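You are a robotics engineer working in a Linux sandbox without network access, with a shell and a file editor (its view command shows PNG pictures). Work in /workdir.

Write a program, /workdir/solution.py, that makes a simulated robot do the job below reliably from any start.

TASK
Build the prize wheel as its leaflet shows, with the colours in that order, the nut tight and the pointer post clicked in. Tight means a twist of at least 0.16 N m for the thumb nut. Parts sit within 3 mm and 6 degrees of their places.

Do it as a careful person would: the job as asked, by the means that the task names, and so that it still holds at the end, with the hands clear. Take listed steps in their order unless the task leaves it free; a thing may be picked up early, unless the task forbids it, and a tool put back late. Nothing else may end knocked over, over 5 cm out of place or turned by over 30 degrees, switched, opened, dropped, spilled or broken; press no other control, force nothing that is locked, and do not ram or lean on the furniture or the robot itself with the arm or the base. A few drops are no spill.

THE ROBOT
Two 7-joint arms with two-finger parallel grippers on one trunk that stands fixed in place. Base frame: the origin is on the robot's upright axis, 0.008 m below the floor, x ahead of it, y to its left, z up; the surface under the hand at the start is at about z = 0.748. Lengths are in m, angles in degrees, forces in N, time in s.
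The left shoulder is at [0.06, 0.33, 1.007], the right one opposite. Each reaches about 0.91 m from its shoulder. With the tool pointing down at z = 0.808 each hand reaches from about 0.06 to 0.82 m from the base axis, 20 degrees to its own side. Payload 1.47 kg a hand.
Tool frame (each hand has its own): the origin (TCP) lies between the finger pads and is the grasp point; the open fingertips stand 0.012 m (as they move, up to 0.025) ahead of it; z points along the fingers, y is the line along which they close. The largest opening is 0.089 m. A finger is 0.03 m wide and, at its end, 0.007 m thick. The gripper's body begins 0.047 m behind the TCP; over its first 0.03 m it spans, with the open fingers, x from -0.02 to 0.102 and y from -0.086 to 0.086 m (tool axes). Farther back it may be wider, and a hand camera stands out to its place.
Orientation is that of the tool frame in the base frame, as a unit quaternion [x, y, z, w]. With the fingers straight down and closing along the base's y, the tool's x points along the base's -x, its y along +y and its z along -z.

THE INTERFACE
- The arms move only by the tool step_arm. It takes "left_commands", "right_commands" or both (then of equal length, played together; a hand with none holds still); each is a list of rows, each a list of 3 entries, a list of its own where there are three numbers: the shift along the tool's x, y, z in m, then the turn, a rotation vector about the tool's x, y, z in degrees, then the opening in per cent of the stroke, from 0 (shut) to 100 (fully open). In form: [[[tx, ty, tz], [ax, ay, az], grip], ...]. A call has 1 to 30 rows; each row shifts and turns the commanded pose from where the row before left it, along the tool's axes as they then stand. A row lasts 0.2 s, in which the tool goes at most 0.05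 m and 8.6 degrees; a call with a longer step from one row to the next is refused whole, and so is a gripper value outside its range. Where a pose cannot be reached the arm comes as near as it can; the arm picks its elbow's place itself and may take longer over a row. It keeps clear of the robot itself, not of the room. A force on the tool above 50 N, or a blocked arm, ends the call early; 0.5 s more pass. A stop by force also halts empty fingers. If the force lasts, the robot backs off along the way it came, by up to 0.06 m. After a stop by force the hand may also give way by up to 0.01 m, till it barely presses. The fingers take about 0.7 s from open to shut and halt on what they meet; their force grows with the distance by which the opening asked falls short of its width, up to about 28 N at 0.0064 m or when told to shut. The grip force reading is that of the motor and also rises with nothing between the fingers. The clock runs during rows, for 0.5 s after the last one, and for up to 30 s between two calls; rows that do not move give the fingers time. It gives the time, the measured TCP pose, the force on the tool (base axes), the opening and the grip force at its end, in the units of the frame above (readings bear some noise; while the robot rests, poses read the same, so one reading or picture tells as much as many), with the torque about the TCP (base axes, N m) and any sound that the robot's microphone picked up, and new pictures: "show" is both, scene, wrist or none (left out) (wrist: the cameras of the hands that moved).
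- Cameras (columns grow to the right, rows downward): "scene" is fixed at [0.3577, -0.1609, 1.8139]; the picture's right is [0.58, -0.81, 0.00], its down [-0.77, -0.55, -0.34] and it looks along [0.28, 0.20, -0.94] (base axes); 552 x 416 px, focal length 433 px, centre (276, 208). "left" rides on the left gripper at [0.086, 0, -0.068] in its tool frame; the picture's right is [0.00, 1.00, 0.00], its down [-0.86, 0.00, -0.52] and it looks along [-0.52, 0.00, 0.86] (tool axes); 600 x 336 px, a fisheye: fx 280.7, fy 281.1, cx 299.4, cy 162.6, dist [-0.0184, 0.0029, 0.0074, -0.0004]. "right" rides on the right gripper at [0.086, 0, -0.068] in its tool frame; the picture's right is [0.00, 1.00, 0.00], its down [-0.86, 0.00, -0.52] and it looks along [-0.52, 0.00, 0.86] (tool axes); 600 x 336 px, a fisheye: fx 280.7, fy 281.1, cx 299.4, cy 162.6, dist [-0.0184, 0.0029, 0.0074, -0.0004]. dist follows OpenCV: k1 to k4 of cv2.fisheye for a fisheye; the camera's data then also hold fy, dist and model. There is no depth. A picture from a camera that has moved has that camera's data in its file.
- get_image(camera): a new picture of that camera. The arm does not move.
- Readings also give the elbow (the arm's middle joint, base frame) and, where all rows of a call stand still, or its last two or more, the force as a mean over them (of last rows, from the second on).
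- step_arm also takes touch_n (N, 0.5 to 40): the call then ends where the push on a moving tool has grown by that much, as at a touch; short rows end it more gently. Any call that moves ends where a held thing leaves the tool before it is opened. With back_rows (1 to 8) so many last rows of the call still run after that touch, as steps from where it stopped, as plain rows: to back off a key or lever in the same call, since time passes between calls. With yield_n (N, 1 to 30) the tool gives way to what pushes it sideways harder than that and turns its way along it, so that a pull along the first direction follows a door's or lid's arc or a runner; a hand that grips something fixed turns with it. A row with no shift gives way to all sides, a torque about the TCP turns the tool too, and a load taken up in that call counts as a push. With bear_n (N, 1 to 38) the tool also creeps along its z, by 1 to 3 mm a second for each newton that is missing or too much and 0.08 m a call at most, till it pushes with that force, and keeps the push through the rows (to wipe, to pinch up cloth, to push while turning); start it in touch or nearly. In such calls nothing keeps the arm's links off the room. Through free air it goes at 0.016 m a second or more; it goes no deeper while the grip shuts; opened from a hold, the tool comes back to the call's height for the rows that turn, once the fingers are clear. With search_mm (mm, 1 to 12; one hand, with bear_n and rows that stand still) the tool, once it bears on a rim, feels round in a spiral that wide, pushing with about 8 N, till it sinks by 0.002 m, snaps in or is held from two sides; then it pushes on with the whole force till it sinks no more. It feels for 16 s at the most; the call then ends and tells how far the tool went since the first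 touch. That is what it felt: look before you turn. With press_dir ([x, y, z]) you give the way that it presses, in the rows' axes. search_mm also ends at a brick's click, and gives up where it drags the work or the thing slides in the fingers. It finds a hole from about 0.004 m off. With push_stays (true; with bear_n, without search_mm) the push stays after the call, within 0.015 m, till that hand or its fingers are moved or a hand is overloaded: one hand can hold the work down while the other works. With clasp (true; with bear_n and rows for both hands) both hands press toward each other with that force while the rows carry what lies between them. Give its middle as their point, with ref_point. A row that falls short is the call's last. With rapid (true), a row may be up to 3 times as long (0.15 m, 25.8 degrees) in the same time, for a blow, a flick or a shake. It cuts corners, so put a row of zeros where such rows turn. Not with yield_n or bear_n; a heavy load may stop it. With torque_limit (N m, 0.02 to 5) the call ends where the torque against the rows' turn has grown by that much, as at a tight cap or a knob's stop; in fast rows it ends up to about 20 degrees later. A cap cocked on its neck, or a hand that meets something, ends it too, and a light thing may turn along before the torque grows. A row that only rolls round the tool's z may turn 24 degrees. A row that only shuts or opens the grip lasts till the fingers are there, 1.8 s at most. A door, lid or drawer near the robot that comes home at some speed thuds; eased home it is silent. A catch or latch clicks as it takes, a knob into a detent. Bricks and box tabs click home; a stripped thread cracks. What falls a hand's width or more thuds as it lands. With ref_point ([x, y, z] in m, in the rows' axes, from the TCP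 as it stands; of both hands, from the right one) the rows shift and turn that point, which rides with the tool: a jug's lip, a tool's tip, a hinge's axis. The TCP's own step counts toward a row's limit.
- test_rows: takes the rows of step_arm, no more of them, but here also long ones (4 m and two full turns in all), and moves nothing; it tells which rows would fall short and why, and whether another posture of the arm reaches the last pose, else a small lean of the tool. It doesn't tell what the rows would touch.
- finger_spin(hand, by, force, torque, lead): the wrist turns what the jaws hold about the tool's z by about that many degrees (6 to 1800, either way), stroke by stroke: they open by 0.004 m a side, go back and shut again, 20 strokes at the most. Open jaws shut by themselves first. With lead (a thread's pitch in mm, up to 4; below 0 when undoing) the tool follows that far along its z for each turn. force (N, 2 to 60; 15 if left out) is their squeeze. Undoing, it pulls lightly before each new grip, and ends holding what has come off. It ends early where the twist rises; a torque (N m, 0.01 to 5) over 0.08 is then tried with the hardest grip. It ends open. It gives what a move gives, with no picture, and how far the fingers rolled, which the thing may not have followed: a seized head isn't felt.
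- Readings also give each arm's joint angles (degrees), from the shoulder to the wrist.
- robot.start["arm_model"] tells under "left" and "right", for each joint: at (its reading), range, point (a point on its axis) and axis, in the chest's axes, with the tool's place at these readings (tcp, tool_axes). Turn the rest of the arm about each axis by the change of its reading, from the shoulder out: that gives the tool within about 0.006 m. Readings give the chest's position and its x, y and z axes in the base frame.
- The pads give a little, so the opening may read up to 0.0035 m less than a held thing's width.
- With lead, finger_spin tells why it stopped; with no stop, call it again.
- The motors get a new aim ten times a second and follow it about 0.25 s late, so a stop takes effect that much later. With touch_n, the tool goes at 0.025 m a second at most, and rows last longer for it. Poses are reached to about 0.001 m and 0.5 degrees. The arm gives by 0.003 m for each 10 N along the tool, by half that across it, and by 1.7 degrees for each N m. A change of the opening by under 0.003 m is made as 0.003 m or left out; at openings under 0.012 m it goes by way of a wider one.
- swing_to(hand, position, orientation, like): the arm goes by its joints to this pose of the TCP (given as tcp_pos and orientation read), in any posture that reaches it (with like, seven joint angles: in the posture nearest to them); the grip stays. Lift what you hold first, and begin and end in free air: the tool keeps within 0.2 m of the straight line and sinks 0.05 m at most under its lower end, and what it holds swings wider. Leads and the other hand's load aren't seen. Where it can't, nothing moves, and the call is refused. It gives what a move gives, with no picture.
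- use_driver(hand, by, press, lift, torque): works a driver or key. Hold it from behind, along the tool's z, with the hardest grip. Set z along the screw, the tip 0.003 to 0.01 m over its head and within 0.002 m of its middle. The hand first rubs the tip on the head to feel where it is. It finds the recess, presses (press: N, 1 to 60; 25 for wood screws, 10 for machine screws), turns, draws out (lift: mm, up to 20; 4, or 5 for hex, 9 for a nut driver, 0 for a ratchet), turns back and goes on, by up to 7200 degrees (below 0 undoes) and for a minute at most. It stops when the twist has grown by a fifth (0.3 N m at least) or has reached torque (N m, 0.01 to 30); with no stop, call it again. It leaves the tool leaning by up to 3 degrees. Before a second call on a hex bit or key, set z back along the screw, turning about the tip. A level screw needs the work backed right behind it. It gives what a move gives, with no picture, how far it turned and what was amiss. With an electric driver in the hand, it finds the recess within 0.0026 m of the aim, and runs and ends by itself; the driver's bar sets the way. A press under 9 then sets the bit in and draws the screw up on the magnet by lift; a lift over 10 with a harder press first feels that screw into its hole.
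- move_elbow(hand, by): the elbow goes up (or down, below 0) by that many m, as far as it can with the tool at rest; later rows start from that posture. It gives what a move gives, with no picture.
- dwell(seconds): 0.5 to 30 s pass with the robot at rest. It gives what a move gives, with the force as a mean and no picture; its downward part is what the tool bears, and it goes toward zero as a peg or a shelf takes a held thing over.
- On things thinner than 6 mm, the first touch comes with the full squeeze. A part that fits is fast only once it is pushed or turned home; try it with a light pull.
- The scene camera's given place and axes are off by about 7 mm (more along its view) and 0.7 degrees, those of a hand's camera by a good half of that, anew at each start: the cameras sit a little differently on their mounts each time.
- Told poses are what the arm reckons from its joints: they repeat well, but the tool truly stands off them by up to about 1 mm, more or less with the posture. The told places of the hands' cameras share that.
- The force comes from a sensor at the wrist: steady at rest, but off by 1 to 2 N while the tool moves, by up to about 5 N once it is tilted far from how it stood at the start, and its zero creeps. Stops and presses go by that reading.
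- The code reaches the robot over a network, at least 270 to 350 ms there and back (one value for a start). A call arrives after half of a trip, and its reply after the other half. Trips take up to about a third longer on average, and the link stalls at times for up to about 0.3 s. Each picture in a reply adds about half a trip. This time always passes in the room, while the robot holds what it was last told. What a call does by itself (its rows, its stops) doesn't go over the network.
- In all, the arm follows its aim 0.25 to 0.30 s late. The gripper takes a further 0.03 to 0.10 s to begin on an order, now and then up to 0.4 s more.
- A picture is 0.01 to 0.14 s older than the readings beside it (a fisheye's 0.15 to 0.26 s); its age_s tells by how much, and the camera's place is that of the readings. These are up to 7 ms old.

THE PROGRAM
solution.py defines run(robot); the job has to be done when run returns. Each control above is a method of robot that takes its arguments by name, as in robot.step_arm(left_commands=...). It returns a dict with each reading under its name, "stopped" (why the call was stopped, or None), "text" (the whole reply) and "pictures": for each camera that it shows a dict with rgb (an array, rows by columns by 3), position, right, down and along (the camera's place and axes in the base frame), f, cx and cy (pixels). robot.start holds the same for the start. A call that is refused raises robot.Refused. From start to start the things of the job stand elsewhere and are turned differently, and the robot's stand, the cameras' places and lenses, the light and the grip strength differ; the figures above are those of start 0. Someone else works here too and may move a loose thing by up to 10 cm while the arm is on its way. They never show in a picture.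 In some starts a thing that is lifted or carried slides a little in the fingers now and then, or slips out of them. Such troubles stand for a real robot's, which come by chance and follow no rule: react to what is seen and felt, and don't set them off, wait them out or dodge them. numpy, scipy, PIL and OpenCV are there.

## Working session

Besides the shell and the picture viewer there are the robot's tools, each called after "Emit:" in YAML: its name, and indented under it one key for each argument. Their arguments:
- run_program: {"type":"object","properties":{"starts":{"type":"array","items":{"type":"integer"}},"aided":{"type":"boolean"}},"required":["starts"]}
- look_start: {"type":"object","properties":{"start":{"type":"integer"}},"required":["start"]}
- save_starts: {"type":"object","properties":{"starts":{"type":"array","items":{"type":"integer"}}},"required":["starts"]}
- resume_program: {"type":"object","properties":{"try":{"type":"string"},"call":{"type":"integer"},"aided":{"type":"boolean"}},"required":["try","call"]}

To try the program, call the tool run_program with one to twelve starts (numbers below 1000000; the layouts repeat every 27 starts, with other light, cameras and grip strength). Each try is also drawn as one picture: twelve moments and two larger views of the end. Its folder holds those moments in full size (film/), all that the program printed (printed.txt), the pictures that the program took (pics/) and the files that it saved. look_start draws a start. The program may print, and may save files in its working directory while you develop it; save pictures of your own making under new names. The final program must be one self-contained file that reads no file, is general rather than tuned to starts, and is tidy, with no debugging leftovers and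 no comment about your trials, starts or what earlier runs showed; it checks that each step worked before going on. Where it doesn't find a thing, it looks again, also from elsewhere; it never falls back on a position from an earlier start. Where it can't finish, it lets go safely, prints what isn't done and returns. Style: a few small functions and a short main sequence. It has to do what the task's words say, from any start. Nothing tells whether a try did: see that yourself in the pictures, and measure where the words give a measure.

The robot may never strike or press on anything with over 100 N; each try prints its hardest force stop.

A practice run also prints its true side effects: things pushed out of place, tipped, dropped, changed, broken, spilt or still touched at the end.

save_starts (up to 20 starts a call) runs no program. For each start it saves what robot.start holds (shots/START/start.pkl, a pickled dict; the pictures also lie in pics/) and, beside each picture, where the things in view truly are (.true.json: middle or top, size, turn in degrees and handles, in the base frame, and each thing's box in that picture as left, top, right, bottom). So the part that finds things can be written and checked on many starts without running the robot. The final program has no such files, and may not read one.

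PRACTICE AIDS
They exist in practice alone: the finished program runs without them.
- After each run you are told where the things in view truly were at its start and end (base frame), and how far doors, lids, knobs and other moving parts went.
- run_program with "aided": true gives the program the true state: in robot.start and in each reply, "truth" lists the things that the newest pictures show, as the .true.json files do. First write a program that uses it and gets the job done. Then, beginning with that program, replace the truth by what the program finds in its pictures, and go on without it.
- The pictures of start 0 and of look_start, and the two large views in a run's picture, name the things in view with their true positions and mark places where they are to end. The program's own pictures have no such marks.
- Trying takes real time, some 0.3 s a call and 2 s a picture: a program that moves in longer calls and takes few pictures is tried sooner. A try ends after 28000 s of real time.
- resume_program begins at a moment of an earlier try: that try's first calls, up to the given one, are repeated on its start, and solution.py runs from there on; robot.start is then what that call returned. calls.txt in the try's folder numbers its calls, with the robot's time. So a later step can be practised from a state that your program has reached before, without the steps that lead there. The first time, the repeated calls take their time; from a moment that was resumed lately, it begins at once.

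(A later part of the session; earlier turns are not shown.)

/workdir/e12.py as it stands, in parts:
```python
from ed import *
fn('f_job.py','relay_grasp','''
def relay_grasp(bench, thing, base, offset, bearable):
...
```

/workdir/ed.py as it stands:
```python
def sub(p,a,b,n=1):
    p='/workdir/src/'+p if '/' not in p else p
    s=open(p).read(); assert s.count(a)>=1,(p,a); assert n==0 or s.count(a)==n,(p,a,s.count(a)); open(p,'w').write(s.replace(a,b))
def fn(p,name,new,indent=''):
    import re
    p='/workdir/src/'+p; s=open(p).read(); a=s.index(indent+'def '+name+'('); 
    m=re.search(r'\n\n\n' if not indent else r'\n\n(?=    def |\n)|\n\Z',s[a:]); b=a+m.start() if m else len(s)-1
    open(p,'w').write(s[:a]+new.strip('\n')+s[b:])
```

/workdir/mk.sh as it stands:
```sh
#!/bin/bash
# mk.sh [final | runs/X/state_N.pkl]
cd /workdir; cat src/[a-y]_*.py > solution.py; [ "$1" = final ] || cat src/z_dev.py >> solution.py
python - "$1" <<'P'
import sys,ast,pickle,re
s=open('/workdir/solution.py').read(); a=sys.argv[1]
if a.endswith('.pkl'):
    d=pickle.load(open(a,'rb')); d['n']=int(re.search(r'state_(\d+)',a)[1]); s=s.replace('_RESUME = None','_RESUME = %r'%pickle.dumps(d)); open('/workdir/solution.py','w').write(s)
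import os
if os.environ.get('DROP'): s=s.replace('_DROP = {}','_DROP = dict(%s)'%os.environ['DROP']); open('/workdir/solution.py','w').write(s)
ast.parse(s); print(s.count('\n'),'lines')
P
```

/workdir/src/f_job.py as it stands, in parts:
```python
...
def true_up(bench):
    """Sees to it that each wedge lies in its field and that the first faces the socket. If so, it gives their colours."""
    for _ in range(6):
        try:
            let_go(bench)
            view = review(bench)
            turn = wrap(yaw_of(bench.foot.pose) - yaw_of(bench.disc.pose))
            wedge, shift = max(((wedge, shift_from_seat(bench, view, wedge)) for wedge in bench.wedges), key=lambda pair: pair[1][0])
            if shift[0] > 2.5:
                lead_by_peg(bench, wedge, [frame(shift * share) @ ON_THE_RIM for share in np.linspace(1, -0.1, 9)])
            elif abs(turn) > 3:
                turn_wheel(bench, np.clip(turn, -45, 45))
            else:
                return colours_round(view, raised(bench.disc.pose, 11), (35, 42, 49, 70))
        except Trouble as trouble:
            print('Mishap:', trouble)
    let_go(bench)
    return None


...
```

Emit:
run_program:
  starts: [474675,714880,312080,416546,394061,150746,6288,770915,411534,345430,615739,550596]
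  aided: false

```text
start 474675: the program ran to its end; ended at 1194 s after 480 calls; force stops 0; side effects: none; picture: runs/070_start474675/film.png
truly, at the start (base frame, m): spindle foot middle [0.615, -0.085, 0.773], turned -91.0 degrees; thrust bearing middle [0.734, 0.164, 0.743], turned 124.0 degrees; ribbed disc middle [0.522, -0.313, 0.751], turned 105.0 degrees; red prize wedge middle [0.309, 0.153, 0.75], turned -101.0 degrees; yellow prize wedge middle [0.53, 0.244, 0.75], turned -103.0 degrees; blue prize wedge middle [0.482, 0.058, 0.75], turned -84.0 degrees; green prize wedge middle [0.631, 0.356, 0.75], turned 165.0 degrees; red prize wedge middle [0.602, 0.054, 0.75], turned -90.0 degrees; yellow prize wedge middle [0.485, 0.375, 0.75], turned 27.0 degrees; blue prize wedge middle [0.641, 0.189, 0.75], turned -104.0 degrees; green prize wedge middle [0.517, 0.146, 0.75], turned 89.0 degrees; hub cover middle [0.361, 0.053, 0.747], turned -17.0 degrees; red pointer middle [0.706, -0.342, 0.746], turned 167.0 degrees; thumb nut middle [0.86, 0.269, 0.746], turned 25.0 degrees; pointer post middle [0.718, -0.196, 0.776], turned -91.0 degrees; red plug middle [0.427, 0.508, 0.744], turned 179.0 degrees
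truly, at the end (base frame, m): spindle foot middle [0.615, -0.085, 0.773], turned -91.0 degrees; ribbed disc middle [0.584, -0.085, 0.777], turned 136.0 degrees; red prize wedge middle [0.524, -0.086, 0.781], turned 91.0 degrees; yellow prize wedge middle [0.627, -0.041, 0.781], turned -44.0 degrees; blue prize wedge middle [0.583, -0.024, 0.781], turned 1.0 degrees; green prize wedge middle [0.628, -0.127, 0.781], turned -134.0 degrees; red prize wedge middle [0.645, -0.084, 0.781], turned -89.0 degrees; yellow prize wedge middle [0.542, -0.13, 0.781], turned 136.0 degrees; blue prize wedge middle [0.586, -0.146, 0.781], turned -179.0 degrees; green prize wedge middle [0.541, -0.043, 0.781], turned 46.0 degrees; hub cover middle [0.585, -0.084, 0.786], turned -16.0 degrees; red pointer middle [0.691, -0.086, 0.81], turned -91.0 degrees; thumb nut middle [0.584, -0.085, 0.804], turned 146.0 degrees; pointer post middle [0.711, -0.086, 0.78], turned -91.0 degrees; blue plug middle [0.339, 0.504, 0.744], turned 179.0 degrees; red plug middle [0.427, 0.508, 0.744], turned 179.0 degrees
Mishap: the blue wedge is not in its seat
Mishap: the green wedge slipped out

start 714880: the program ran to its end; ended at 1038 s after 412 calls; force stops 0; side effects: none; picture: runs/070_start714880/film.png
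truly, at the start (base frame, m): spindle foot middle [0.665, -0.13, 0.783], turned -90.0 degrees; thrust bearing middle [0.777, -0.001, 0.753], turned -116.0 degrees; ribbed disc middle [0.601, -0.361, 0.762], turned -84.0 degrees; red prize wedge middle [0.678, 0.1, 0.761], turned 90.0 degrees; yellow prize wedge middle [0.612, 0.285, 0.761], turned -178.0 degrees; blue prize wedge middle [0.512, 0.012, 0.761], turned -102.0 degrees; green prize wedge middle [0.724, 0.276, 0.761], turned 96.0 degrees; red prize wedge middle [0.644, 0.013, 0.761], turned -99.0 degrees; yellow prize wedge middle [0.393, 0.28, 0.761], turned -96.0 degrees; blue prize wedge middle [0.574, 0.171, 0.761], turned -76.0 degrees; green prize wedge middle [0.428, 0.122, 0.761], turned -65.0 degrees; hub cover middle [0.771, 0.147, 0.757], turned -26.0 degrees; red pointer middle [0.758, -0.417, 0.756], turned -160.0 degrees; thumb nut middle [0.85, 0.174, 0.756], turned 71.0 degrees; pointer post middle [0.771, -0.239, 0.787], turned -90.0 degrees; blue plug middle [0.38, 0.455, 0.754], turned -180.0 degrees
truly, at the end (base frame, m): spindle foot middle [0.665, -0.13, 0.783], turned -90.0 degrees; ribbed disc middle [0.635, -0.13, 0.788], turned -91.0 degrees; red prize wedge middle [0.574, -0.129, 0.792], turned 89.0 degrees; yellow prize wedge middle [0.679, -0.088, 0.792], turned -46.0 degrees; blue prize wedge middle [0.636, -0.069, 0.792], turned -1.0 degrees; green prize wedge middle [0.677, -0.174, 0.792], turned -136.0 degrees; red prize wedge middle [0.696, -0.131, 0.792], turned -91.0 degrees; yellow prize wedge middle [0.592, -0.172, 0.792], turned 134.0 degrees; blue prize wedge middle [0.634, -0.192, 0.792], turned 180.0 degrees; green prize wedge middle [0.592, -0.087,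 0.792], turned 44.0 degrees; hub cover middle [0.635, -0.13, 0.796], turned -26.0 degrees; red pointer middle [0.741, -0.13, 0.82], turned -90.0 degrees; thumb nut middle [0.635, -0.13, 0.814], turned 178.0 degrees; pointer post middle [0.762, -0.129, 0.791], turned -90.0 degrees; blue plug middle [0.38, 0.455, 0.754], turned -180.0 degrees; yellow plug middle [0.424, 0.523, 0.755], turned -180.0 degrees

start 312080: the program ran to its end; ended at 1311 s after 512 calls; force stops 0; side effects: none; picture: runs/070_start312080/film.png
truly, at the start (base frame, m): spindle foot middle [0.676, -0.152, 0.768], turned -96.0 degrees; thrust bearing middle [0.794, -0.037, 0.738], turned -131.0 degrees; ribbed disc middle [0.562, -0.378, 0.747], turned -125.0 degrees; red prize wedge middle [0.368, 0.06, 0.746], turned -27.0 degrees; yellow prize wedge middle [0.495, 0.113, 0.746], turned -81.0 degrees; blue prize wedge middle [0.468, -0.111, 0.746], turned -110.0 degrees; green prize wedge middle [0.755, 0.288, 0.746], turned 151.0 degrees; red prize wedge middle [0.705, 0.031, 0.746], turned -87.0 degrees; yellow prize wedge middle [0.554, 0.216, 0.746], turned -96.0 degrees; blue prize wedge middle [0.69, 0.177, 0.746], turned -84.0 degrees; green prize wedge middle [0.597, 0.066, 0.746], turned 89.0 degrees; hub cover middle [0.855, 0.177, 0.742], turned -162.0 degrees; red pointer middle [0.757, -0.418, 0.741], turned -19.0 degrees; thumb nut middle [0.806, 0.105, 0.741], turned -32.0 degrees; pointer post middle [0.767, -0.273, 0.772], turned -96.0 degrees; blue plug middle [0.462, 0.462, 0.739], turned 174.0 degrees
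truly, at the end (base frame, m): spindle foot middle [0.63, -0.081, 0.768], turned -95.0 degrees; ribbed disc middle [0.599, -0.078, 0.773], turned -94.0 degrees; red prize wedge middle [0.539, -0.074, 0.777], turned 86.0 degrees; yellow prize wedge middle [0.645, -0.039, 0.777], turned -49.0 degrees; blue prize wedge middle [0.604, -0.017, 0.777], turned -4.0 degrees; green prize wedge middle [0.639, -0.125, 0.777], turned -140.0 degrees; red prize wedge middle [0.659, -0.083, 0.777], turned -94.0 degrees; yellow prize wedge middle [0.554, -0.118, 0.777], turned 131.0 degrees; blue prize wedge middle [0.595, -0.138, 0.777], turned 176.0 degrees; green prize wedge middle [0.56, -0.032, 0.777], turned 41.0 degrees; hub cover middle [0.599, -0.078, 0.781], turned 164.0 degrees; red pointer middle [0.706, -0.088, 0.805], turned -95.0 degrees; thumb nut middle [0.599, -0.079, 0.799], turned 85.0 degrees; pointer post middle [0.726, -0.09, 0.776], turned -95.0 degrees; blue plug middle [0.462, 0.462, 0.739], turned 174.0 degrees; yellow plug middle [0.513, 0.525, 0.74], turned 174.0 degrees
Mishap: the views of the right camera do not agree
Mishap: the hand met something above the blue wedge
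Mishap: the yellow wedge slipped out
Mishap: the green wedge slipped out
Mishap: the pointer slipped out

start 416546: the program ran to its end; ended at 1154 s after 464 calls; force stops 0; side effects: none; picture: runs/070_start416546/film.png
truly, at the start (base frame, m): spindle foot middle [0.63, -0.076, 0.772], turned -91.0 degrees; thrust bearing middle [0.732, 0.033, 0.742], turned 74.0 degrees; ribbed disc middle [0.519, -0.304, 0.751], turned -175.0 degrees; red prize wedge middle [0.649, 0.153, 0.75], turned 89.0 degrees; yellow prize wedge middle [0.381, 0.261, 0.75], turned -9.0 degrees; blue prize wedge middle [0.348, 0.118, 0.75], turned -66.0 degrees; green prize wedge middle [0.689, 0.333, 0.75], turned 3.0 degrees; red prize wedge middle [0.632, 0.065, 0.75], turned -90.0 degrees; yellow prize wedge middle [0.521, 0.281, 0.75], turned 87.0 degrees; blue prize wedge middle [0.651, 0.233, 0.75], turned -91.0 degrees; green prize wedge middle [0.504, 0.163, 0.75], turned 97.0 degrees; hub cover middle [0.734, 0.138, 0.746], turned 174.0 degrees; red pointer middle [0.698, -0.302, 0.745], turned 25.0 degrees; thumb nut middle [0.795, 0.309, 0.745], turned 79.0 degrees; pointer post middle [0.732, -0.188, 0.776], turned -91.0 degrees; lane divider middle [0.596, -0.487, 0.769], turned -91.0 degrees
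truly, at the end (base frame, m): spindle foot middle [0.579, -0.066, 0.772], turned -88.0 degrees; ribbed disc middle [0.549, -0.068, 0.777], turned -178.0 degrees; red prize wedge middle [0.488, -0.07, 0.781], turned 92.0 degrees; yellow prize wedge middle [0.508, -0.113, 0.781], turned 137.0 degrees; blue prize wedge middle [0.546, -0.007, 0.781], turned 2.0 degrees; green prize wedge middle [0.593, -0.108, 0.781], turned -133.0 degrees; red prize wedge middle [0.609, -0.065, 0.781], turned -88.0 degrees; yellow prize wedge middle [0.59, -0.023, 0.781], turned -43.0 degrees; blue prize wedge middle [0.552, -0.128, 0.781], turned -178.0 degrees; green prize wedge middle [0.505, -0.027, 0.781], turned 47.0 degrees; hub cover middle [0.549, -0.068, 0.785], turned 176.0 degrees; red pointer middle [0.655, -0.064, 0.809], turned -88.0 degrees; thumb nut middle [0.549, -0.068, 0.803], turned -161.0 degrees; pointer post middle [0.676, -0.063, 0.78], turned -88.0 degrees; blue plug middle [0.36, 0.516, 0.743], turned 179.0 degrees; red plug middle [0.448, 0.519, 0.744], turned 179.0 degrees
Mishap: the views of the right camera do not agree
Mishap: the bearing does not go on
Mishap: a part is stuck

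start 394061: the program ran to its end; ended at 1004 s after 393 calls; force stops 0; side effects: none; picture: runs/070_start394061/film.png
truly, at the start (base frame, m): spindle foot middle [0.537, -0.043, 0.782], turned -91.0 degrees; thrust bearing middle [0.695, 0.06, 0.752], turned 5.0 degrees; ribbed disc middle [0.531, -0.294, 0.76], turned 5.0 degrees; red prize wedge middle [0.66, 0.144, 0.759], turned 79.0 degrees; yellow prize wedge middle [0.421, 0.137, 0.759], turned -146.0 degrees; blue prize wedge middle [0.549, 0.129, 0.759], turned -87.0 degrees; green prize wedge middle [0.667, 0.356, 0.759], turned 155.0 degrees; red prize wedge middle [0.844, 0.311, 0.759], turned 131.0 degrees; yellow prize wedge middle [0.558, 0.394, 0.759], turned 177.0 degrees; blue prize wedge middle [0.716, 0.249, 0.759], turned -89.0 degrees; green prize wedge middle [0.402, 0.274, 0.759], turned 179.0 degrees; hub cover middle [0.763, 0.083, 0.756], turned 84.0 degrees; red pointer middle [0.72, -0.368, 0.755], turned -86.0 degrees; thumb nut middle [0.796, 0.219, 0.755], turned -15.0 degrees; pointer post middle [0.748, -0.171, 0.785], turned -91.0 degrees; lane divider middle [0.611, -0.468, 0.779], turned -91.0 degrees
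truly, at the end (base frame, m): spindle foot middle [0.537, -0.043, 0.782], turned -91.0 degrees; ribbed disc middle [0.507, -0.043, 0.786], turned -1.0 degrees; red prize wedge middle [0.567, -0.044, 0.79], turned -91.0 degrees; yellow prize wedge middle [0.551, -0.001, 0.79], turned -46.0 degrees; blue prize wedge middle [0.508, 0.018, 0.79], turned -2.0 degrees; green prize wedge middle [0.549, -0.087, 0.79], turned -136.0 degrees; red prize wedge middle [0.446, -0.041, 0.79], turned 89.0 degrees; yellow prize wedge middle [0.463, -0.085, 0.79], turned 134.0 degrees; blue prize wedge middle [0.506, -0.104, 0.79], turned 179.0 degrees; green prize wedge middle [0.465, 0.001, 0.79], turned 44.0 degrees; hub cover middle [0.507, -0.042, 0.795], turned 82.0 degrees; red pointer middle [0.613, -0.045, 0.819], turned -91.0 degrees; thumb nut middle [0.507, -0.042, 0.813], turned -145.0 degrees; pointer post middle [0.634, -0.044, 0.789], turned -91.0 degrees; blue plug middle [0.38, 0.535, 0.753], turned 179.0 degrees; red plug middle [0.468, 0.538, 0.753], turned 179.0 degrees

start 150746: the program ran to its end; ended at 971 s after 386 calls; force stops 0; side effects: none; picture: runs/070_start150746/film.png
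truly, at the start (base frame, m): spindle foot middle [0.615, -0.015, 0.769], turned -90.0 degrees; thrust bearing middle [0.728, 0.092, 0.739], turned 80.0 degrees; ribbed disc middle [0.553, -0.233, 0.748], turned -2.0 degrees; red prize wedge middle [0.63, 0.215, 0.747], turned 90.0 degrees; yellow prize wedge middle [0.397, 0.129, 0.747], turned 163.0 degrees; blue prize wedge middle [0.516, 0.449, 0.747], turned 160.0 degrees; green prize wedge middle [0.646, 0.397, 0.747], turned 89.0 degrees; red prize wedge middle [0.649, 0.128, 0.747], turned -91.0 degrees; yellow prize wedge middle [0.533, 0.337, 0.747], turned -177.0 degrees; blue prize wedge middle [0.63, 0.295, 0.747], turned -90.0 degrees; green prize wedge middle [0.521, 0.16, 0.747], turned 64.0 degrees; hub cover middle [0.729, 0.212, 0.743], turned 84.0 degrees; red pointer middle [0.718, -0.221, 0.742], turned -7.0 degrees; thumb nut middle [0.778, 0.293, 0.742], turned 70.0 degrees; pointer post middle [0.72, -0.125, 0.773], turned -90.0 degrees; red plug middle [0.423, 0.576, 0.741], turned 180.0 degrees
truly, at the end (base frame, m): spindle foot middle [0.615, -0.015, 0.769], turned -91.0 degrees; ribbed disc middle [0.585, -0.015, 0.774], turned -1.0 degrees; red prize wedge middle [0.524, -0.014, 0.778], turned 89.0 degrees; yellow prize wedge middle [0.629, 0.027, 0.778], turned -46.0 degrees; blue prize wedge middle [0.583, -0.076, 0.778], turned 179.0 degrees; green prize wedge middle [0.627, -0.059, 0.778], turned -136.0 degrees; red prize wedge middle [0.646, -0.017, 0.778], turned -91.0 degrees; yellow prize wedge middle [0.541, -0.057, 0.778], turned 134.0 degrees; blue prize wedge middle [0.586, 0.046, 0.778], turned -1.0 degrees; green prize wedge middle [0.543, 0.029, 0.778], turned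 44.0 degrees; hub cover middle [0.585, -0.015, 0.782], turned 83.0 degrees; red pointer middle [0.691, -0.016, 0.806], turned -91.0 degrees; thumb nut middle [0.585, -0.015, 0.8], turned -175.0 degrees; pointer post middle [0.712, -0.016, 0.777], turned -91.0 degrees; blue plug middle [0.335, 0.572, 0.74], turned 180.0 degrees; red plug middle [0.423, 0.576, 0.741], turned 180.0 degrees

start 6288: the program ran to its end; ended at 1073 s after 420 calls; force stops 0; side effects: none; picture: runs/070_start6288/film.png
truly, at the start (base frame, m): spindle foot middle [0.644, -0.112, 0.781], turned -93.0 degrees; thrust bearing middle [0.63, 0.02, 0.751], turned 80.0 degrees; ribbed disc middle [0.592, -0.327, 0.759], turned -100.0 degrees; red prize wedge middle [0.667, 0.105, 0.758], turned 78.0 degrees; yellow prize wedge middle [0.825, 0.23, 0.758], turned -166.0 degrees; blue prize wedge middle [0.455, -0.073, 0.758], turned 81.0 degrees; green prize wedge middle [0.639, 0.293, 0.758], turned 102.0 degrees; red prize wedge middle [0.506, 0.037, 0.758], turned -105.0 degrees; yellow prize wedge middle [0.444, 0.204, 0.758], turned -82.0 degrees; blue prize wedge middle [0.675, 0.197, 0.758], turned -93.0 degrees; green prize wedge middle [0.57, 0.155, 0.758], turned -5.0 degrees; hub cover middle [0.738, 0.01, 0.755], turned 7.0 degrees; red pointer middle [0.895, -0.359, 0.754], turned -5.0 degrees; thumb nut middle [0.413, 0.074, 0.754], turned -29.0 degrees; pointer post middle [0.743, -0.228, 0.784], turned -93.0 degrees; lane divider middle [0.597, -0.521, 0.778], turned -93.0 degrees
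truly, at the end (base frame, m): spindle foot middle [0.644, -0.112, 0.781], turned -93.0 degrees; ribbed disc middle [0.614, -0.11, 0.785], turned -92.0 degrees; red prize wedge middle [0.553, -0.108, 0.789], turned 89.0 degrees; yellow prize wedge middle [0.57, -0.152, 0.789], turned 133.0 degrees; blue prize wedge middle [0.615, -0.049, 0.789], turned -2.0 degrees; green prize wedge middle [0.656, -0.155, 0.789], turned -136.0 degrees; red prize wedge middle [0.674, -0.112, 0.789], turned -92.0 degrees; yellow prize wedge middle [0.658, -0.069, 0.789], turned -47.0 degrees; blue prize wedge middle [0.612, -0.17, 0.789], turned 178.0 degrees; green prize wedge middle [0.572, -0.066, 0.789], turned 43.0 degrees; hub cover middle [0.613, -0.11, 0.794], turned 6.0 degrees; red pointer middle [0.719, -0.116, 0.818], turned -93.0 degrees; thumb nut middle [0.613, -0.111, 0.812], turned 104.0 degrees; pointer post middle [0.74, -0.117, 0.788], turned -93.0 degrees; blue plug middle [0.393, 0.488, 0.752], turned 177.0 degrees; yellow plug middle [0.441, 0.554, 0.753], turned 177.0 degrees
Mishap: the fingers missed the yellow wedge

start 770915: the program ran to its end; ended at 1005 s after 396 calls; force stops 0; side effects: none; picture: runs/070_start770915/film.png
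truly, at the start (base frame, m): spindle foot middle [0.679, -0.039, 0.773], turned -93.0 degrees; thrust bearing middle [0.506, 0.176, 0.743], turned -141.0 degrees; ribbed disc middle [0.521, -0.261, 0.751], turned -98.0 degrees; red prize wedge middle [0.707, 0.189, 0.75], turned 87.0 degrees; yellow prize wedge middle [0.598, 0.276, 0.75], turned -93.0 degrees; blue prize wedge middle [0.456, -0.007, 0.75], turned -37.0 degrees; green prize wedge middle [0.697, 0.288, 0.75], turned -16.0 degrees; red prize wedge middle [0.701, 0.1, 0.75], turned -105.0 degrees; yellow prize wedge middle [0.694, 0.411, 0.75], turned 112.0 degrees; blue prize wedge middle [0.846, 0.246, 0.75], turned 66.0 degrees; green prize wedge middle [0.597, 0.188, 0.75], turned 89.0 degrees; hub cover middle [0.82, 0.364, 0.747], turned 154.0 degrees; red pointer middle [0.748, -0.34, 0.746], turned -24.0 degrees; thumb nut middle [0.406, 0.233, 0.746], turned 154.0 degrees; pointer post middle [0.776, -0.155, 0.776], turned -93.0 degrees; blue plug middle [0.432, 0.563, 0.744], turned 177.0 degrees
truly, at the end (base frame, m): spindle foot middle [0.677, -0.039, 0.773], turned -94.0 degrees; ribbed disc middle [0.647, -0.037, 0.777], turned -93.0 degrees; red prize wedge middle [0.586, -0.034, 0.781], turned 87.0 degrees; yellow prize wedge middle [0.693, 0.004, 0.781], turned -48.0 degrees; blue prize wedge middle [0.65, 0.024, 0.781], turned -3.0 degrees; green prize wedge middle [0.689, -0.082, 0.781], turned -138.0 degrees; red prize wedge middle [0.708, -0.041, 0.781], turned -93.0 degrees; yellow prize wedge middle [0.602, -0.079, 0.781], turned 132.0 degrees; blue prize wedge middle [0.644, -0.097, 0.781], turned 177.0 degrees; green prize wedge middle [0.607, 0.008, 0.781], turned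 42.0 degrees; hub cover middle [0.647, -0.037, 0.786], turned 121.0 degrees; red pointer middle [0.753, -0.045, 0.81], turned -94.0 degrees; thumb nut middle [0.647, -0.037, 0.804], turned -63.0 degrees; pointer post middle [0.774, -0.046, 0.78], turned -94.0 degrees; blue plug middle [0.432, 0.563, 0.744], turned 177.0 degrees; red plug middle [0.521, 0.562, 0.744], turned 177.0 degrees

start 411534: the program ran to its end; ended at 1080 s after 430 calls; force stops 0; side effects: none; picture: runs/070_start411534/film.png
truly, at the start (base frame, m): spindle foot middle [0.64, -0.068, 0.779], turned -93.0 degrees; thrust bearing middle [0.664, 0.139, 0.749], turned -163.0 degrees; ribbed disc middle [0.433, -0.308, 0.758], turned -92.0 degrees; red prize wedge middle [0.547, 0.088, 0.757], turned -103.0 degrees; yellow prize wedge middle [0.376, 0.072, 0.757], turned -106.0 degrees; blue prize wedge middle [0.449, 0.213, 0.757], turned 175.0 degrees; green prize wedge middle [0.766, 0.387, 0.757], turned 53.0 degrees; red prize wedge middle [0.877, 0.259, 0.757], turned 175.0 degrees; yellow prize wedge middle [0.566, 0.288, 0.757], turned 85.0 degrees; blue prize wedge middle [0.691, 0.262, 0.757], turned -111.0 degrees; green prize wedge middle [0.388, 0.347, 0.757], turned 73.0 degrees; hub cover middle [0.743, 0.061, 0.753], turned -18.0 degrees; red pointer middle [0.728, -0.359, 0.752], turned -22.0 degrees; thumb nut middle [0.666, 0.067, 0.752], turned 179.0 degrees; pointer post middle [0.739, -0.183, 0.783], turned -93.0 degrees; blue plug middle [0.387, 0.532, 0.75], turned 177.0 degrees
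truly, at the end (base frame, m): spindle foot middle [0.567, -0.047, 0.779], turned -93.0 degrees; ribbed disc middle [0.537, -0.046, 0.784], turned -90.0 degrees; red prize wedge middle [0.598, -0.046, 0.788], turned -90.0 degrees; yellow prize wedge middle [0.579, -0.004, 0.788], turned -45.0 degrees; blue prize wedge middle [0.536, 0.015, 0.788], turned 0.0 degrees; green prize wedge middle [0.581, -0.09, 0.788], turned -135.0 degrees; red prize wedge middle [0.475, -0.046, 0.788], turned 90.0 degrees; yellow prize wedge middle [0.493, -0.09, 0.788], turned 135.0 degrees; blue prize wedge middle [0.537, -0.107, 0.788], turned -180.0 degrees; green prize wedge middle [0.494, -0.004, 0.788], turned 45.0 degrees; hub cover middle [0.537, -0.047, 0.792], turned -18.0 degrees; red pointer middle [0.642, -0.051, 0.816], turned -92.0 degrees; thumb nut middle [0.536, -0.046, 0.81], turned -48.0 degrees; pointer post middle [0.663, -0.052, 0.787], turned -93.0 degrees; blue plug middle [0.387, 0.532, 0.75], turned 177.0 degrees; red plug middle [0.475, 0.532, 0.751], turned 177.0 degrees
Mishap: the views of the right camera do not agree

start 345430: the program ran to its end; ended at 1112 s after 441 calls; force stops 0; side effects: none; picture: runs/070_start345430/film.png
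truly, at the start (base frame, m): spindle foot middle [0.65, -0.128, 0.782], turned -90.0 degrees; thrust bearing middle [0.414, -0.063, 0.752], turned -42.0 degrees; ribbed disc middle [0.477, -0.36, 0.76], turned -74.0 degrees; red prize wedge middle [0.687, 0.095, 0.759], turned 86.0 degrees; yellow prize wedge middle [0.558, 0.188, 0.759], turned -86.0 degrees; blue prize wedge middle [0.441, 0.025, 0.759], turned 176.0 degrees; green prize wedge middle [0.803, 0.296, 0.759], turned -89.0 degrees; red prize wedge middle [0.564, 0.01, 0.759], turned -90.0 degrees; yellow prize wedge middle [0.548, 0.294, 0.759], turned 176.0 degrees; blue prize wedge middle [0.69, 0.203, 0.759], turned -111.0 degrees; green prize wedge middle [0.55, 0.102, 0.759], turned 90.0 degrees; hub cover middle [0.703, 0.004, 0.756], turned -169.0 degrees; red pointer middle [0.74, -0.396, 0.755], turned 19.0 degrees; thumb nut middle [0.833, 0.103, 0.755], turned -68.0 degrees; pointer post middle [0.755, -0.238, 0.785], turned -90.0 degrees; blue plug middle [0.368, 0.458, 0.753], turned -180.0 degrees
truly, at the end (base frame, m): spindle foot middle [0.65, -0.128, 0.782], turned -91.0 degrees; ribbed disc middle [0.62, -0.128, 0.786], turned -44.0 degrees; red prize wedge middle [0.559, -0.129, 0.79], turned 91.0 degrees; yellow prize wedge middle [0.662, -0.084, 0.79], turned -44.0 degrees; blue prize wedge middle [0.618, -0.067, 0.79], turned 1.0 degrees; green prize wedge middle [0.664, -0.17, 0.79], turned -134.0 degrees; red prize wedge middle [0.681, -0.127, 0.79], turned -89.0 degrees; yellow prize wedge middle [0.577, -0.172, 0.79], turned 136.0 degrees; blue prize wedge middle [0.621, -0.189, 0.79], turned -179.0 degrees; green prize wedge middle [0.576, -0.086, 0.79], turned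 46.0 degrees; hub cover middle [0.619, -0.129, 0.795], turned -167.0 degrees; red pointer middle [0.726, -0.129, 0.819], turned -91.0 degrees; thumb nut middle [0.619, -0.128, 0.813], turned 66.0 degrees; pointer post middle [0.746, -0.129, 0.789], turned -91.0 degrees; blue plug middle [0.368, 0.458, 0.753], turned -180.0 degrees; yellow plug middle [0.412, 0.526, 0.754], turned -180.0 degrees
Mishap: the fingers missed the bearing
Mishap: the pointer slipped out

start 615739: the program ran to its end; ended at 1052 s after 416 calls; force stops 0; side effects: none; picture: runs/070_start615739/film.png
truly, at the start (base frame, m): spindle foot middle [0.674, -0.187, 0.777], turned -95.0 degrees; thrust bearing middle [0.759, -0.055, 0.747], turned 99.0 degrees; ribbed disc middle [0.482, -0.409, 0.756], turned -96.0 degrees; red prize wedge middle [0.696, 0.033, 0.755], turned 93.0 degrees; yellow prize wedge middle [0.505, 0.079, 0.755], turned -94.0 degrees; blue prize wedge middle [0.588, -0.03, 0.755], turned -95.0 degrees; green prize wedge middle [0.718, 0.228, 0.755], turned 148.0 degrees; red prize wedge middle [0.467, -0.177, 0.755], turned -101.0 degrees; yellow prize wedge middle [0.515, 0.237, 0.755], turned 71.0 degrees; blue prize wedge middle [0.715, 0.12, 0.755], turned -95.0 degrees; green prize wedge middle [0.594, 0.05, 0.755], turned 85.0 degrees; hub cover middle [0.878, 0.132, 0.751], turned 17.0 degrees; red pointer middle [0.697, -0.366, 0.75], turned 5.0 degrees; thumb nut middle [0.675, -0.052, 0.75], turned -74.0 degrees; pointer post middle [0.769, -0.306, 0.781], turned -95.0 degrees; blue plug middle [0.442, 0.42, 0.748], turned 175.0 degrees
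truly, at the end (base frame, m): spindle foot middle [0.674, -0.188, 0.777], turned -95.0 degrees; ribbed disc middle [0.644, -0.185, 0.782], turned -95.0 degrees; red prize wedge middle [0.583, -0.179, 0.786], turned 86.0 degrees; yellow prize wedge middle [0.691, -0.145, 0.786], turned -50.0 degrees; blue prize wedge middle [0.649, -0.124, 0.786], turned -5.0 degrees; green prize wedge middle [0.683, -0.231, 0.786], turned -140.0 degrees; red prize wedge middle [0.705, -0.189, 0.786], turned -95.0 degrees; yellow prize wedge middle [0.597, -0.224, 0.786], turned 130.0 degrees; blue prize wedge middle [0.639, -0.245, 0.786], turned 175.0 degrees; green prize wedge middle [0.605, -0.138, 0.786], turned 40.0 degrees; hub cover middle [0.644, -0.185, 0.79], turned -19.0 degrees; red pointer middle [0.75, -0.194, 0.815], turned -94.0 degrees; thumb nut middle [0.644, -0.185, 0.808], turned 8.0 degrees; pointer post middle [0.77, -0.195, 0.785], turned -95.0 degrees; blue plug middle [0.442, 0.42, 0.748], turned 175.0 degrees; yellow plug middle [0.492, 0.484, 0.749], turned 175.0 degrees
Mishap: the fingers missed the red wedge

start 550596: the program ran to its end; ended at 1022 s after 412 calls; force stops 0; side effects: none; picture: runs/070_start550596/film.png
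truly, at the start (base frame, m): spindle foot middle [0.649, 0.085, 0.766], turned -87.0 degrees; thrust bearing middle [0.753, 0.227, 0.736], turned 2.0 degrees; ribbed disc middle [0.518, -0.143, 0.745], turned 13.0 degrees; red prize wedge middle [0.643, 0.368, 0.744], turned 63.0 degrees; yellow prize wedge middle [0.499, 0.346, 0.744], turned -66.0 degrees; blue prize wedge middle [0.506, 0.226, 0.744], turned 83.0 degrees; green prize wedge middle [0.636, 0.49, 0.744], turned 101.0 degrees; red prize wedge middle [0.638, 0.231, 0.744], turned -100.0 degrees; yellow prize wedge middle [0.531, 0.47, 0.744], turned 93.0 degrees; blue prize wedge middle [0.34, 0.458, 0.744], turned -142.0 degrees; green prize wedge middle [0.467, 0.123, 0.744], turned 96.0 degrees; hub cover middle [0.905, 0.406, 0.74], turned 48.0 degrees; red pointer middle [0.88, -0.207, 0.739], turned -13.0 degrees; thumb nut middle [0.754, 0.37, 0.739], turned 125.0 degrees; pointer post middle [0.759, -0.02, 0.77], turned -87.0 degrees; lane divider middle [0.643, -0.327, 0.763], turned -87.0 degrees
truly, at the end (base frame, m): spindle foot middle [0.649, 0.085, 0.766], turned -88.0 degrees; ribbed disc middle [0.619, 0.084, 0.771], turned 3.0 degrees; red prize wedge middle [0.559, 0.081, 0.775], turned 93.0 degrees; yellow prize wedge middle [0.66, 0.129, 0.775], turned -42.0 degrees; blue prize wedge middle [0.616, 0.145, 0.775], turned 3.0 degrees; green prize wedge middle [0.665, 0.043, 0.775], turned -132.0 degrees; red prize wedge middle [0.68, 0.086, 0.775], turned -87.0 degrees; yellow prize wedge middle [0.579, 0.038, 0.775], turned 138.0 degrees; blue prize wedge middle [0.622, 0.022, 0.775], turned -177.0 degrees; green prize wedge middle [0.574, 0.124, 0.775], turned 48.0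 degrees; hub cover middle [0.619, 0.084, 0.779], turned 20.0 degrees; red pointer middle [0.725, 0.087, 0.803], turned -88.0 degrees; thumb nut middle [0.619, 0.084, 0.797], turned -118.0 degrees; pointer post middle [0.746, 0.088, 0.774], turned -88.0 degrees; blue plug middle [0.34, 0.658, 0.737], turned -177.0 degrees; red plug middle [0.428, 0.666, 0.738], turned -177.0 degrees
```

View /workdir/runs/070_start416546/film.png

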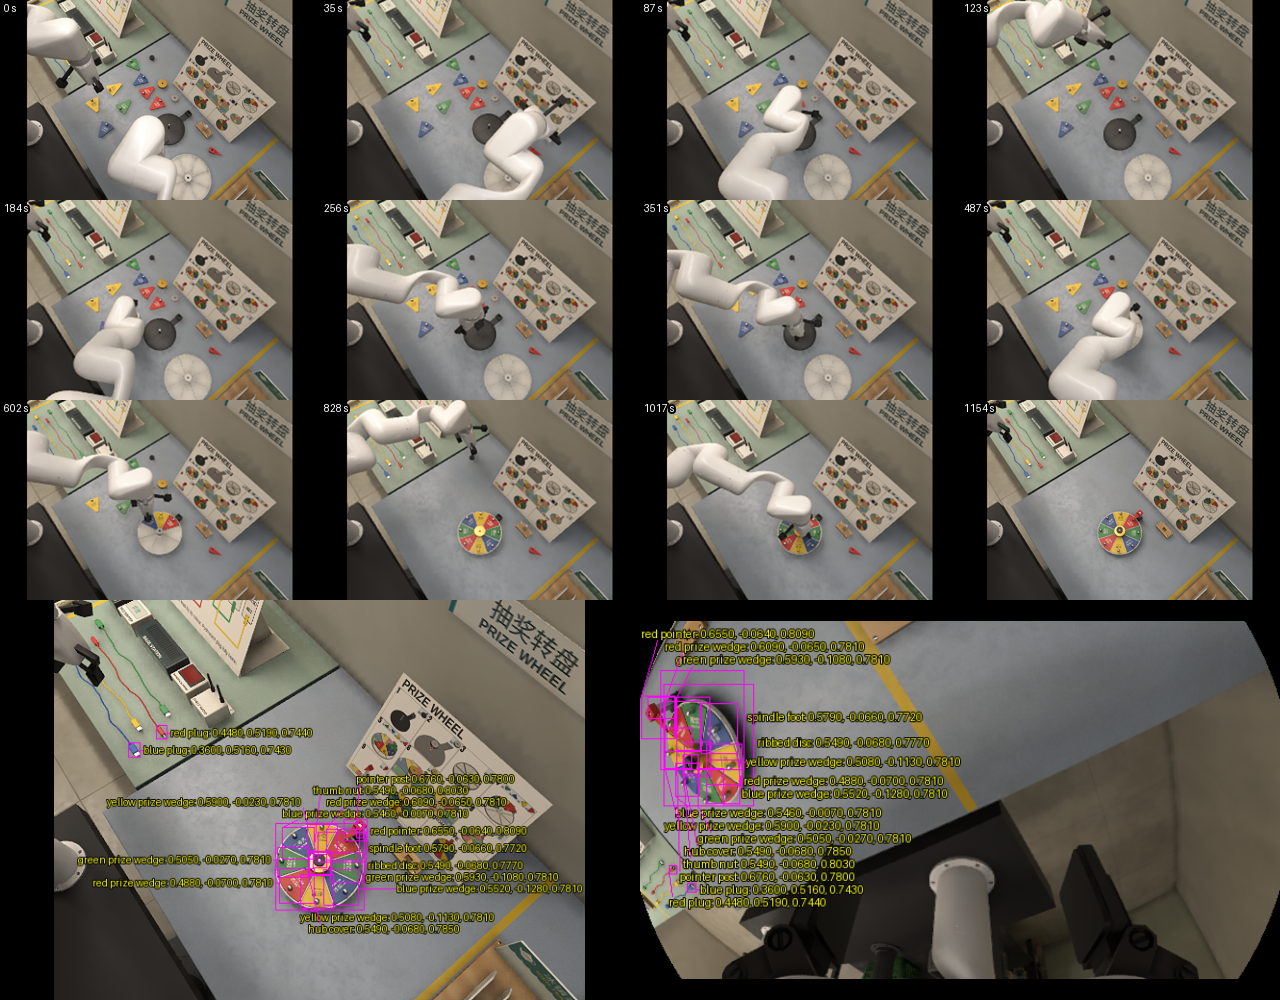

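```bash
cd /workdir && ls runs/070_start416546/pics | grep png | head -52 | tr '\n' ' '
```

```text
000_left.png 000_right.png 000_scene.png 009_left.png 011_left.png 014_left.png 020_right.png 023_right.png 025_right.png 041_right.png 044_right.png 046_right.png 049_right.png 052_right.png 060_left.png 062_left.png 065_left.png 071_right.png 073_right.png 076_right.png 090_right.png 092_right.png 094_right.png 097_right.png 099_right.png 115_left.png 118_left.png 120_left.png 122_left.png 125_left.png 128_left.png 130_left.png 132_left.png 138_right.png 140_right.png 142_right.png 145_right.png 152_left.png 161_left.png 182_right.png 184_right.png 186_right.png 189_right.png 203_right.png 211_right.png 219_right.png 223_right.png 232_right.png 239_right.png 241_right.png 250_right.png 256_right.png 
```

```bash
cd /workdir && python - <<'E'
import cv2,numpy as np,glob
ims=[cv2.imread(glob.glob(f'runs/070_start416546/pics/{k}_*.png')[0])[::-1,::-1][:,110:490] for k in (152,161,182,189,203,211)]
cv2.imwrite('v_416.png',cv2.resize(np.vstack([np.hstack(ims[:3]),np.hstack(ims[3:])]),None,fx=1.25,fy=1.25,interpolation=cv2.INTER_CUBIC))
E
sed -n 108,150p runs/070_start416546/calls.txt | tr '\n' ';'
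```

```text
108 273.1 s swing_to;109 274.6 s swing_to;110 276.9 s swing_to;111 279.0 s step_arm;112 280.6 s swing_to;113 281.8 s step_arm;114 283.4 s swing_to;115 284.7 s step_arm;116 312.6 s swing_to;117 313.9 s step_arm;118 316.9 s swing_to;119 318.5 s swing_to;120 320.1 s swing_to;121 322.0 s swing_to;122 323.6 s swing_to;123 325.7 s swing_to;124 327.7 s step_arm;125 331.6 s step_arm;126 333.5 s step_arm;127 335.3 s step_arm;128 337.1 s step_arm;129 338.7 s swing_to;130 340.1 s swing_to;131 341.2 s swing_to;132 342.5 s step_arm;133 344.2 s step_arm;134 346.5 s step_arm;135 351.1 s step_arm;136 352.5 s step_arm;137 356.4 s step_arm;138 358.1 s step_arm;139 361.3 s step_arm;140 362.8 s step_arm;141 364.0 s step_arm;142 365.3 s step_arm;143 367.0 s step_arm;144 368.2 s step_arm;145 370.1 s swing_to;146 371.7 s swing_to;147 374.2 s swing_to;148 376.5 s swing_to;149 378.0 s swing_to;150 379.4 s swing_to;
```

View /workdir/v_416.png

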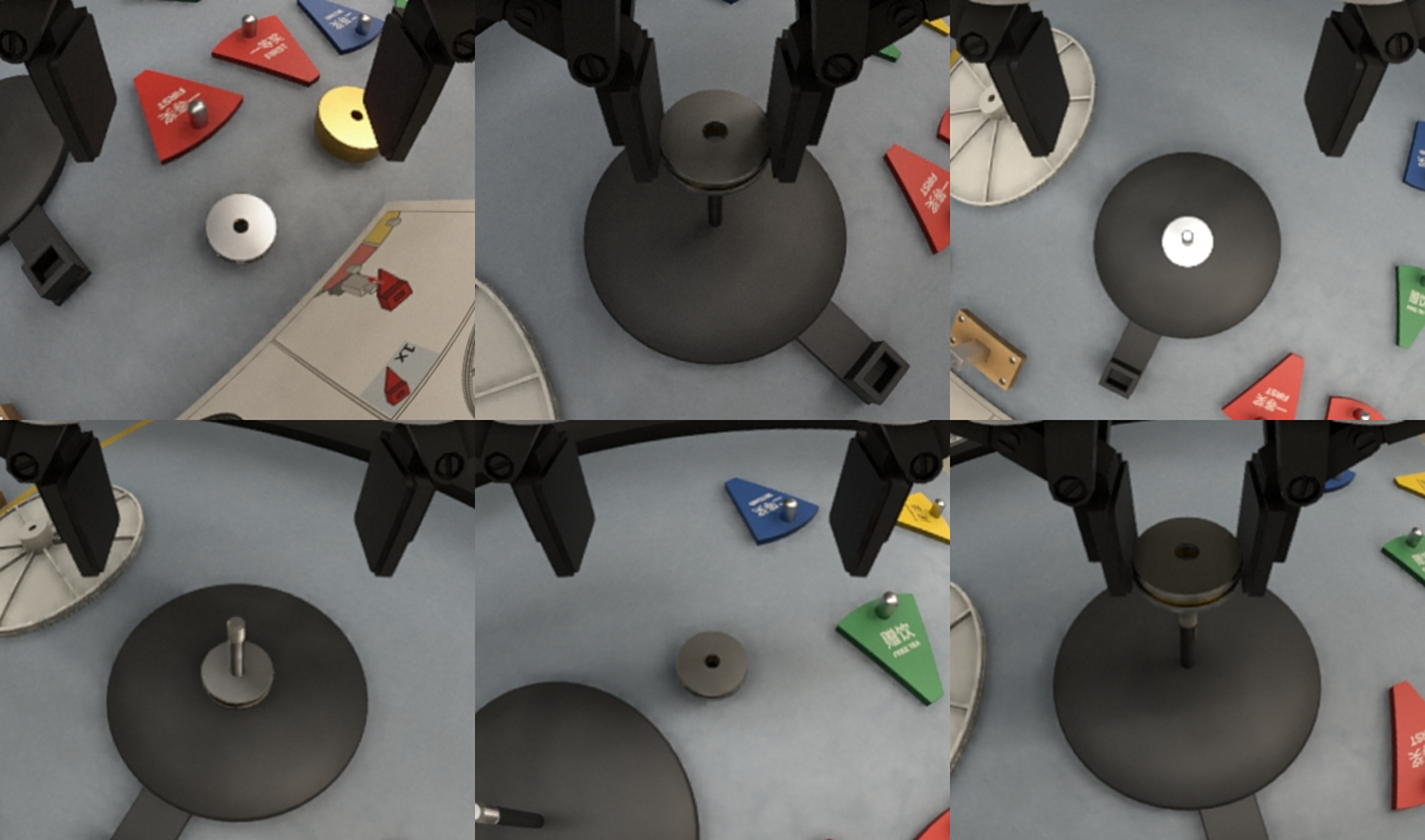

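```bash
cd /workdir && python - <<'E'
from ed import *
sub('f_job.py',"elif abs(turn) > 3:","elif abs(turn) > 2:")
E
./mk.sh final && python lint.py && diff solution.py final_v3.py; cp solution.py final_v4.py; cp -r src src_bak12
```

```text
1434 lines
unused set()
long []
1400c1400
<             elif abs(turn) > 2:
---
>             elif abs(turn) > 3:
```

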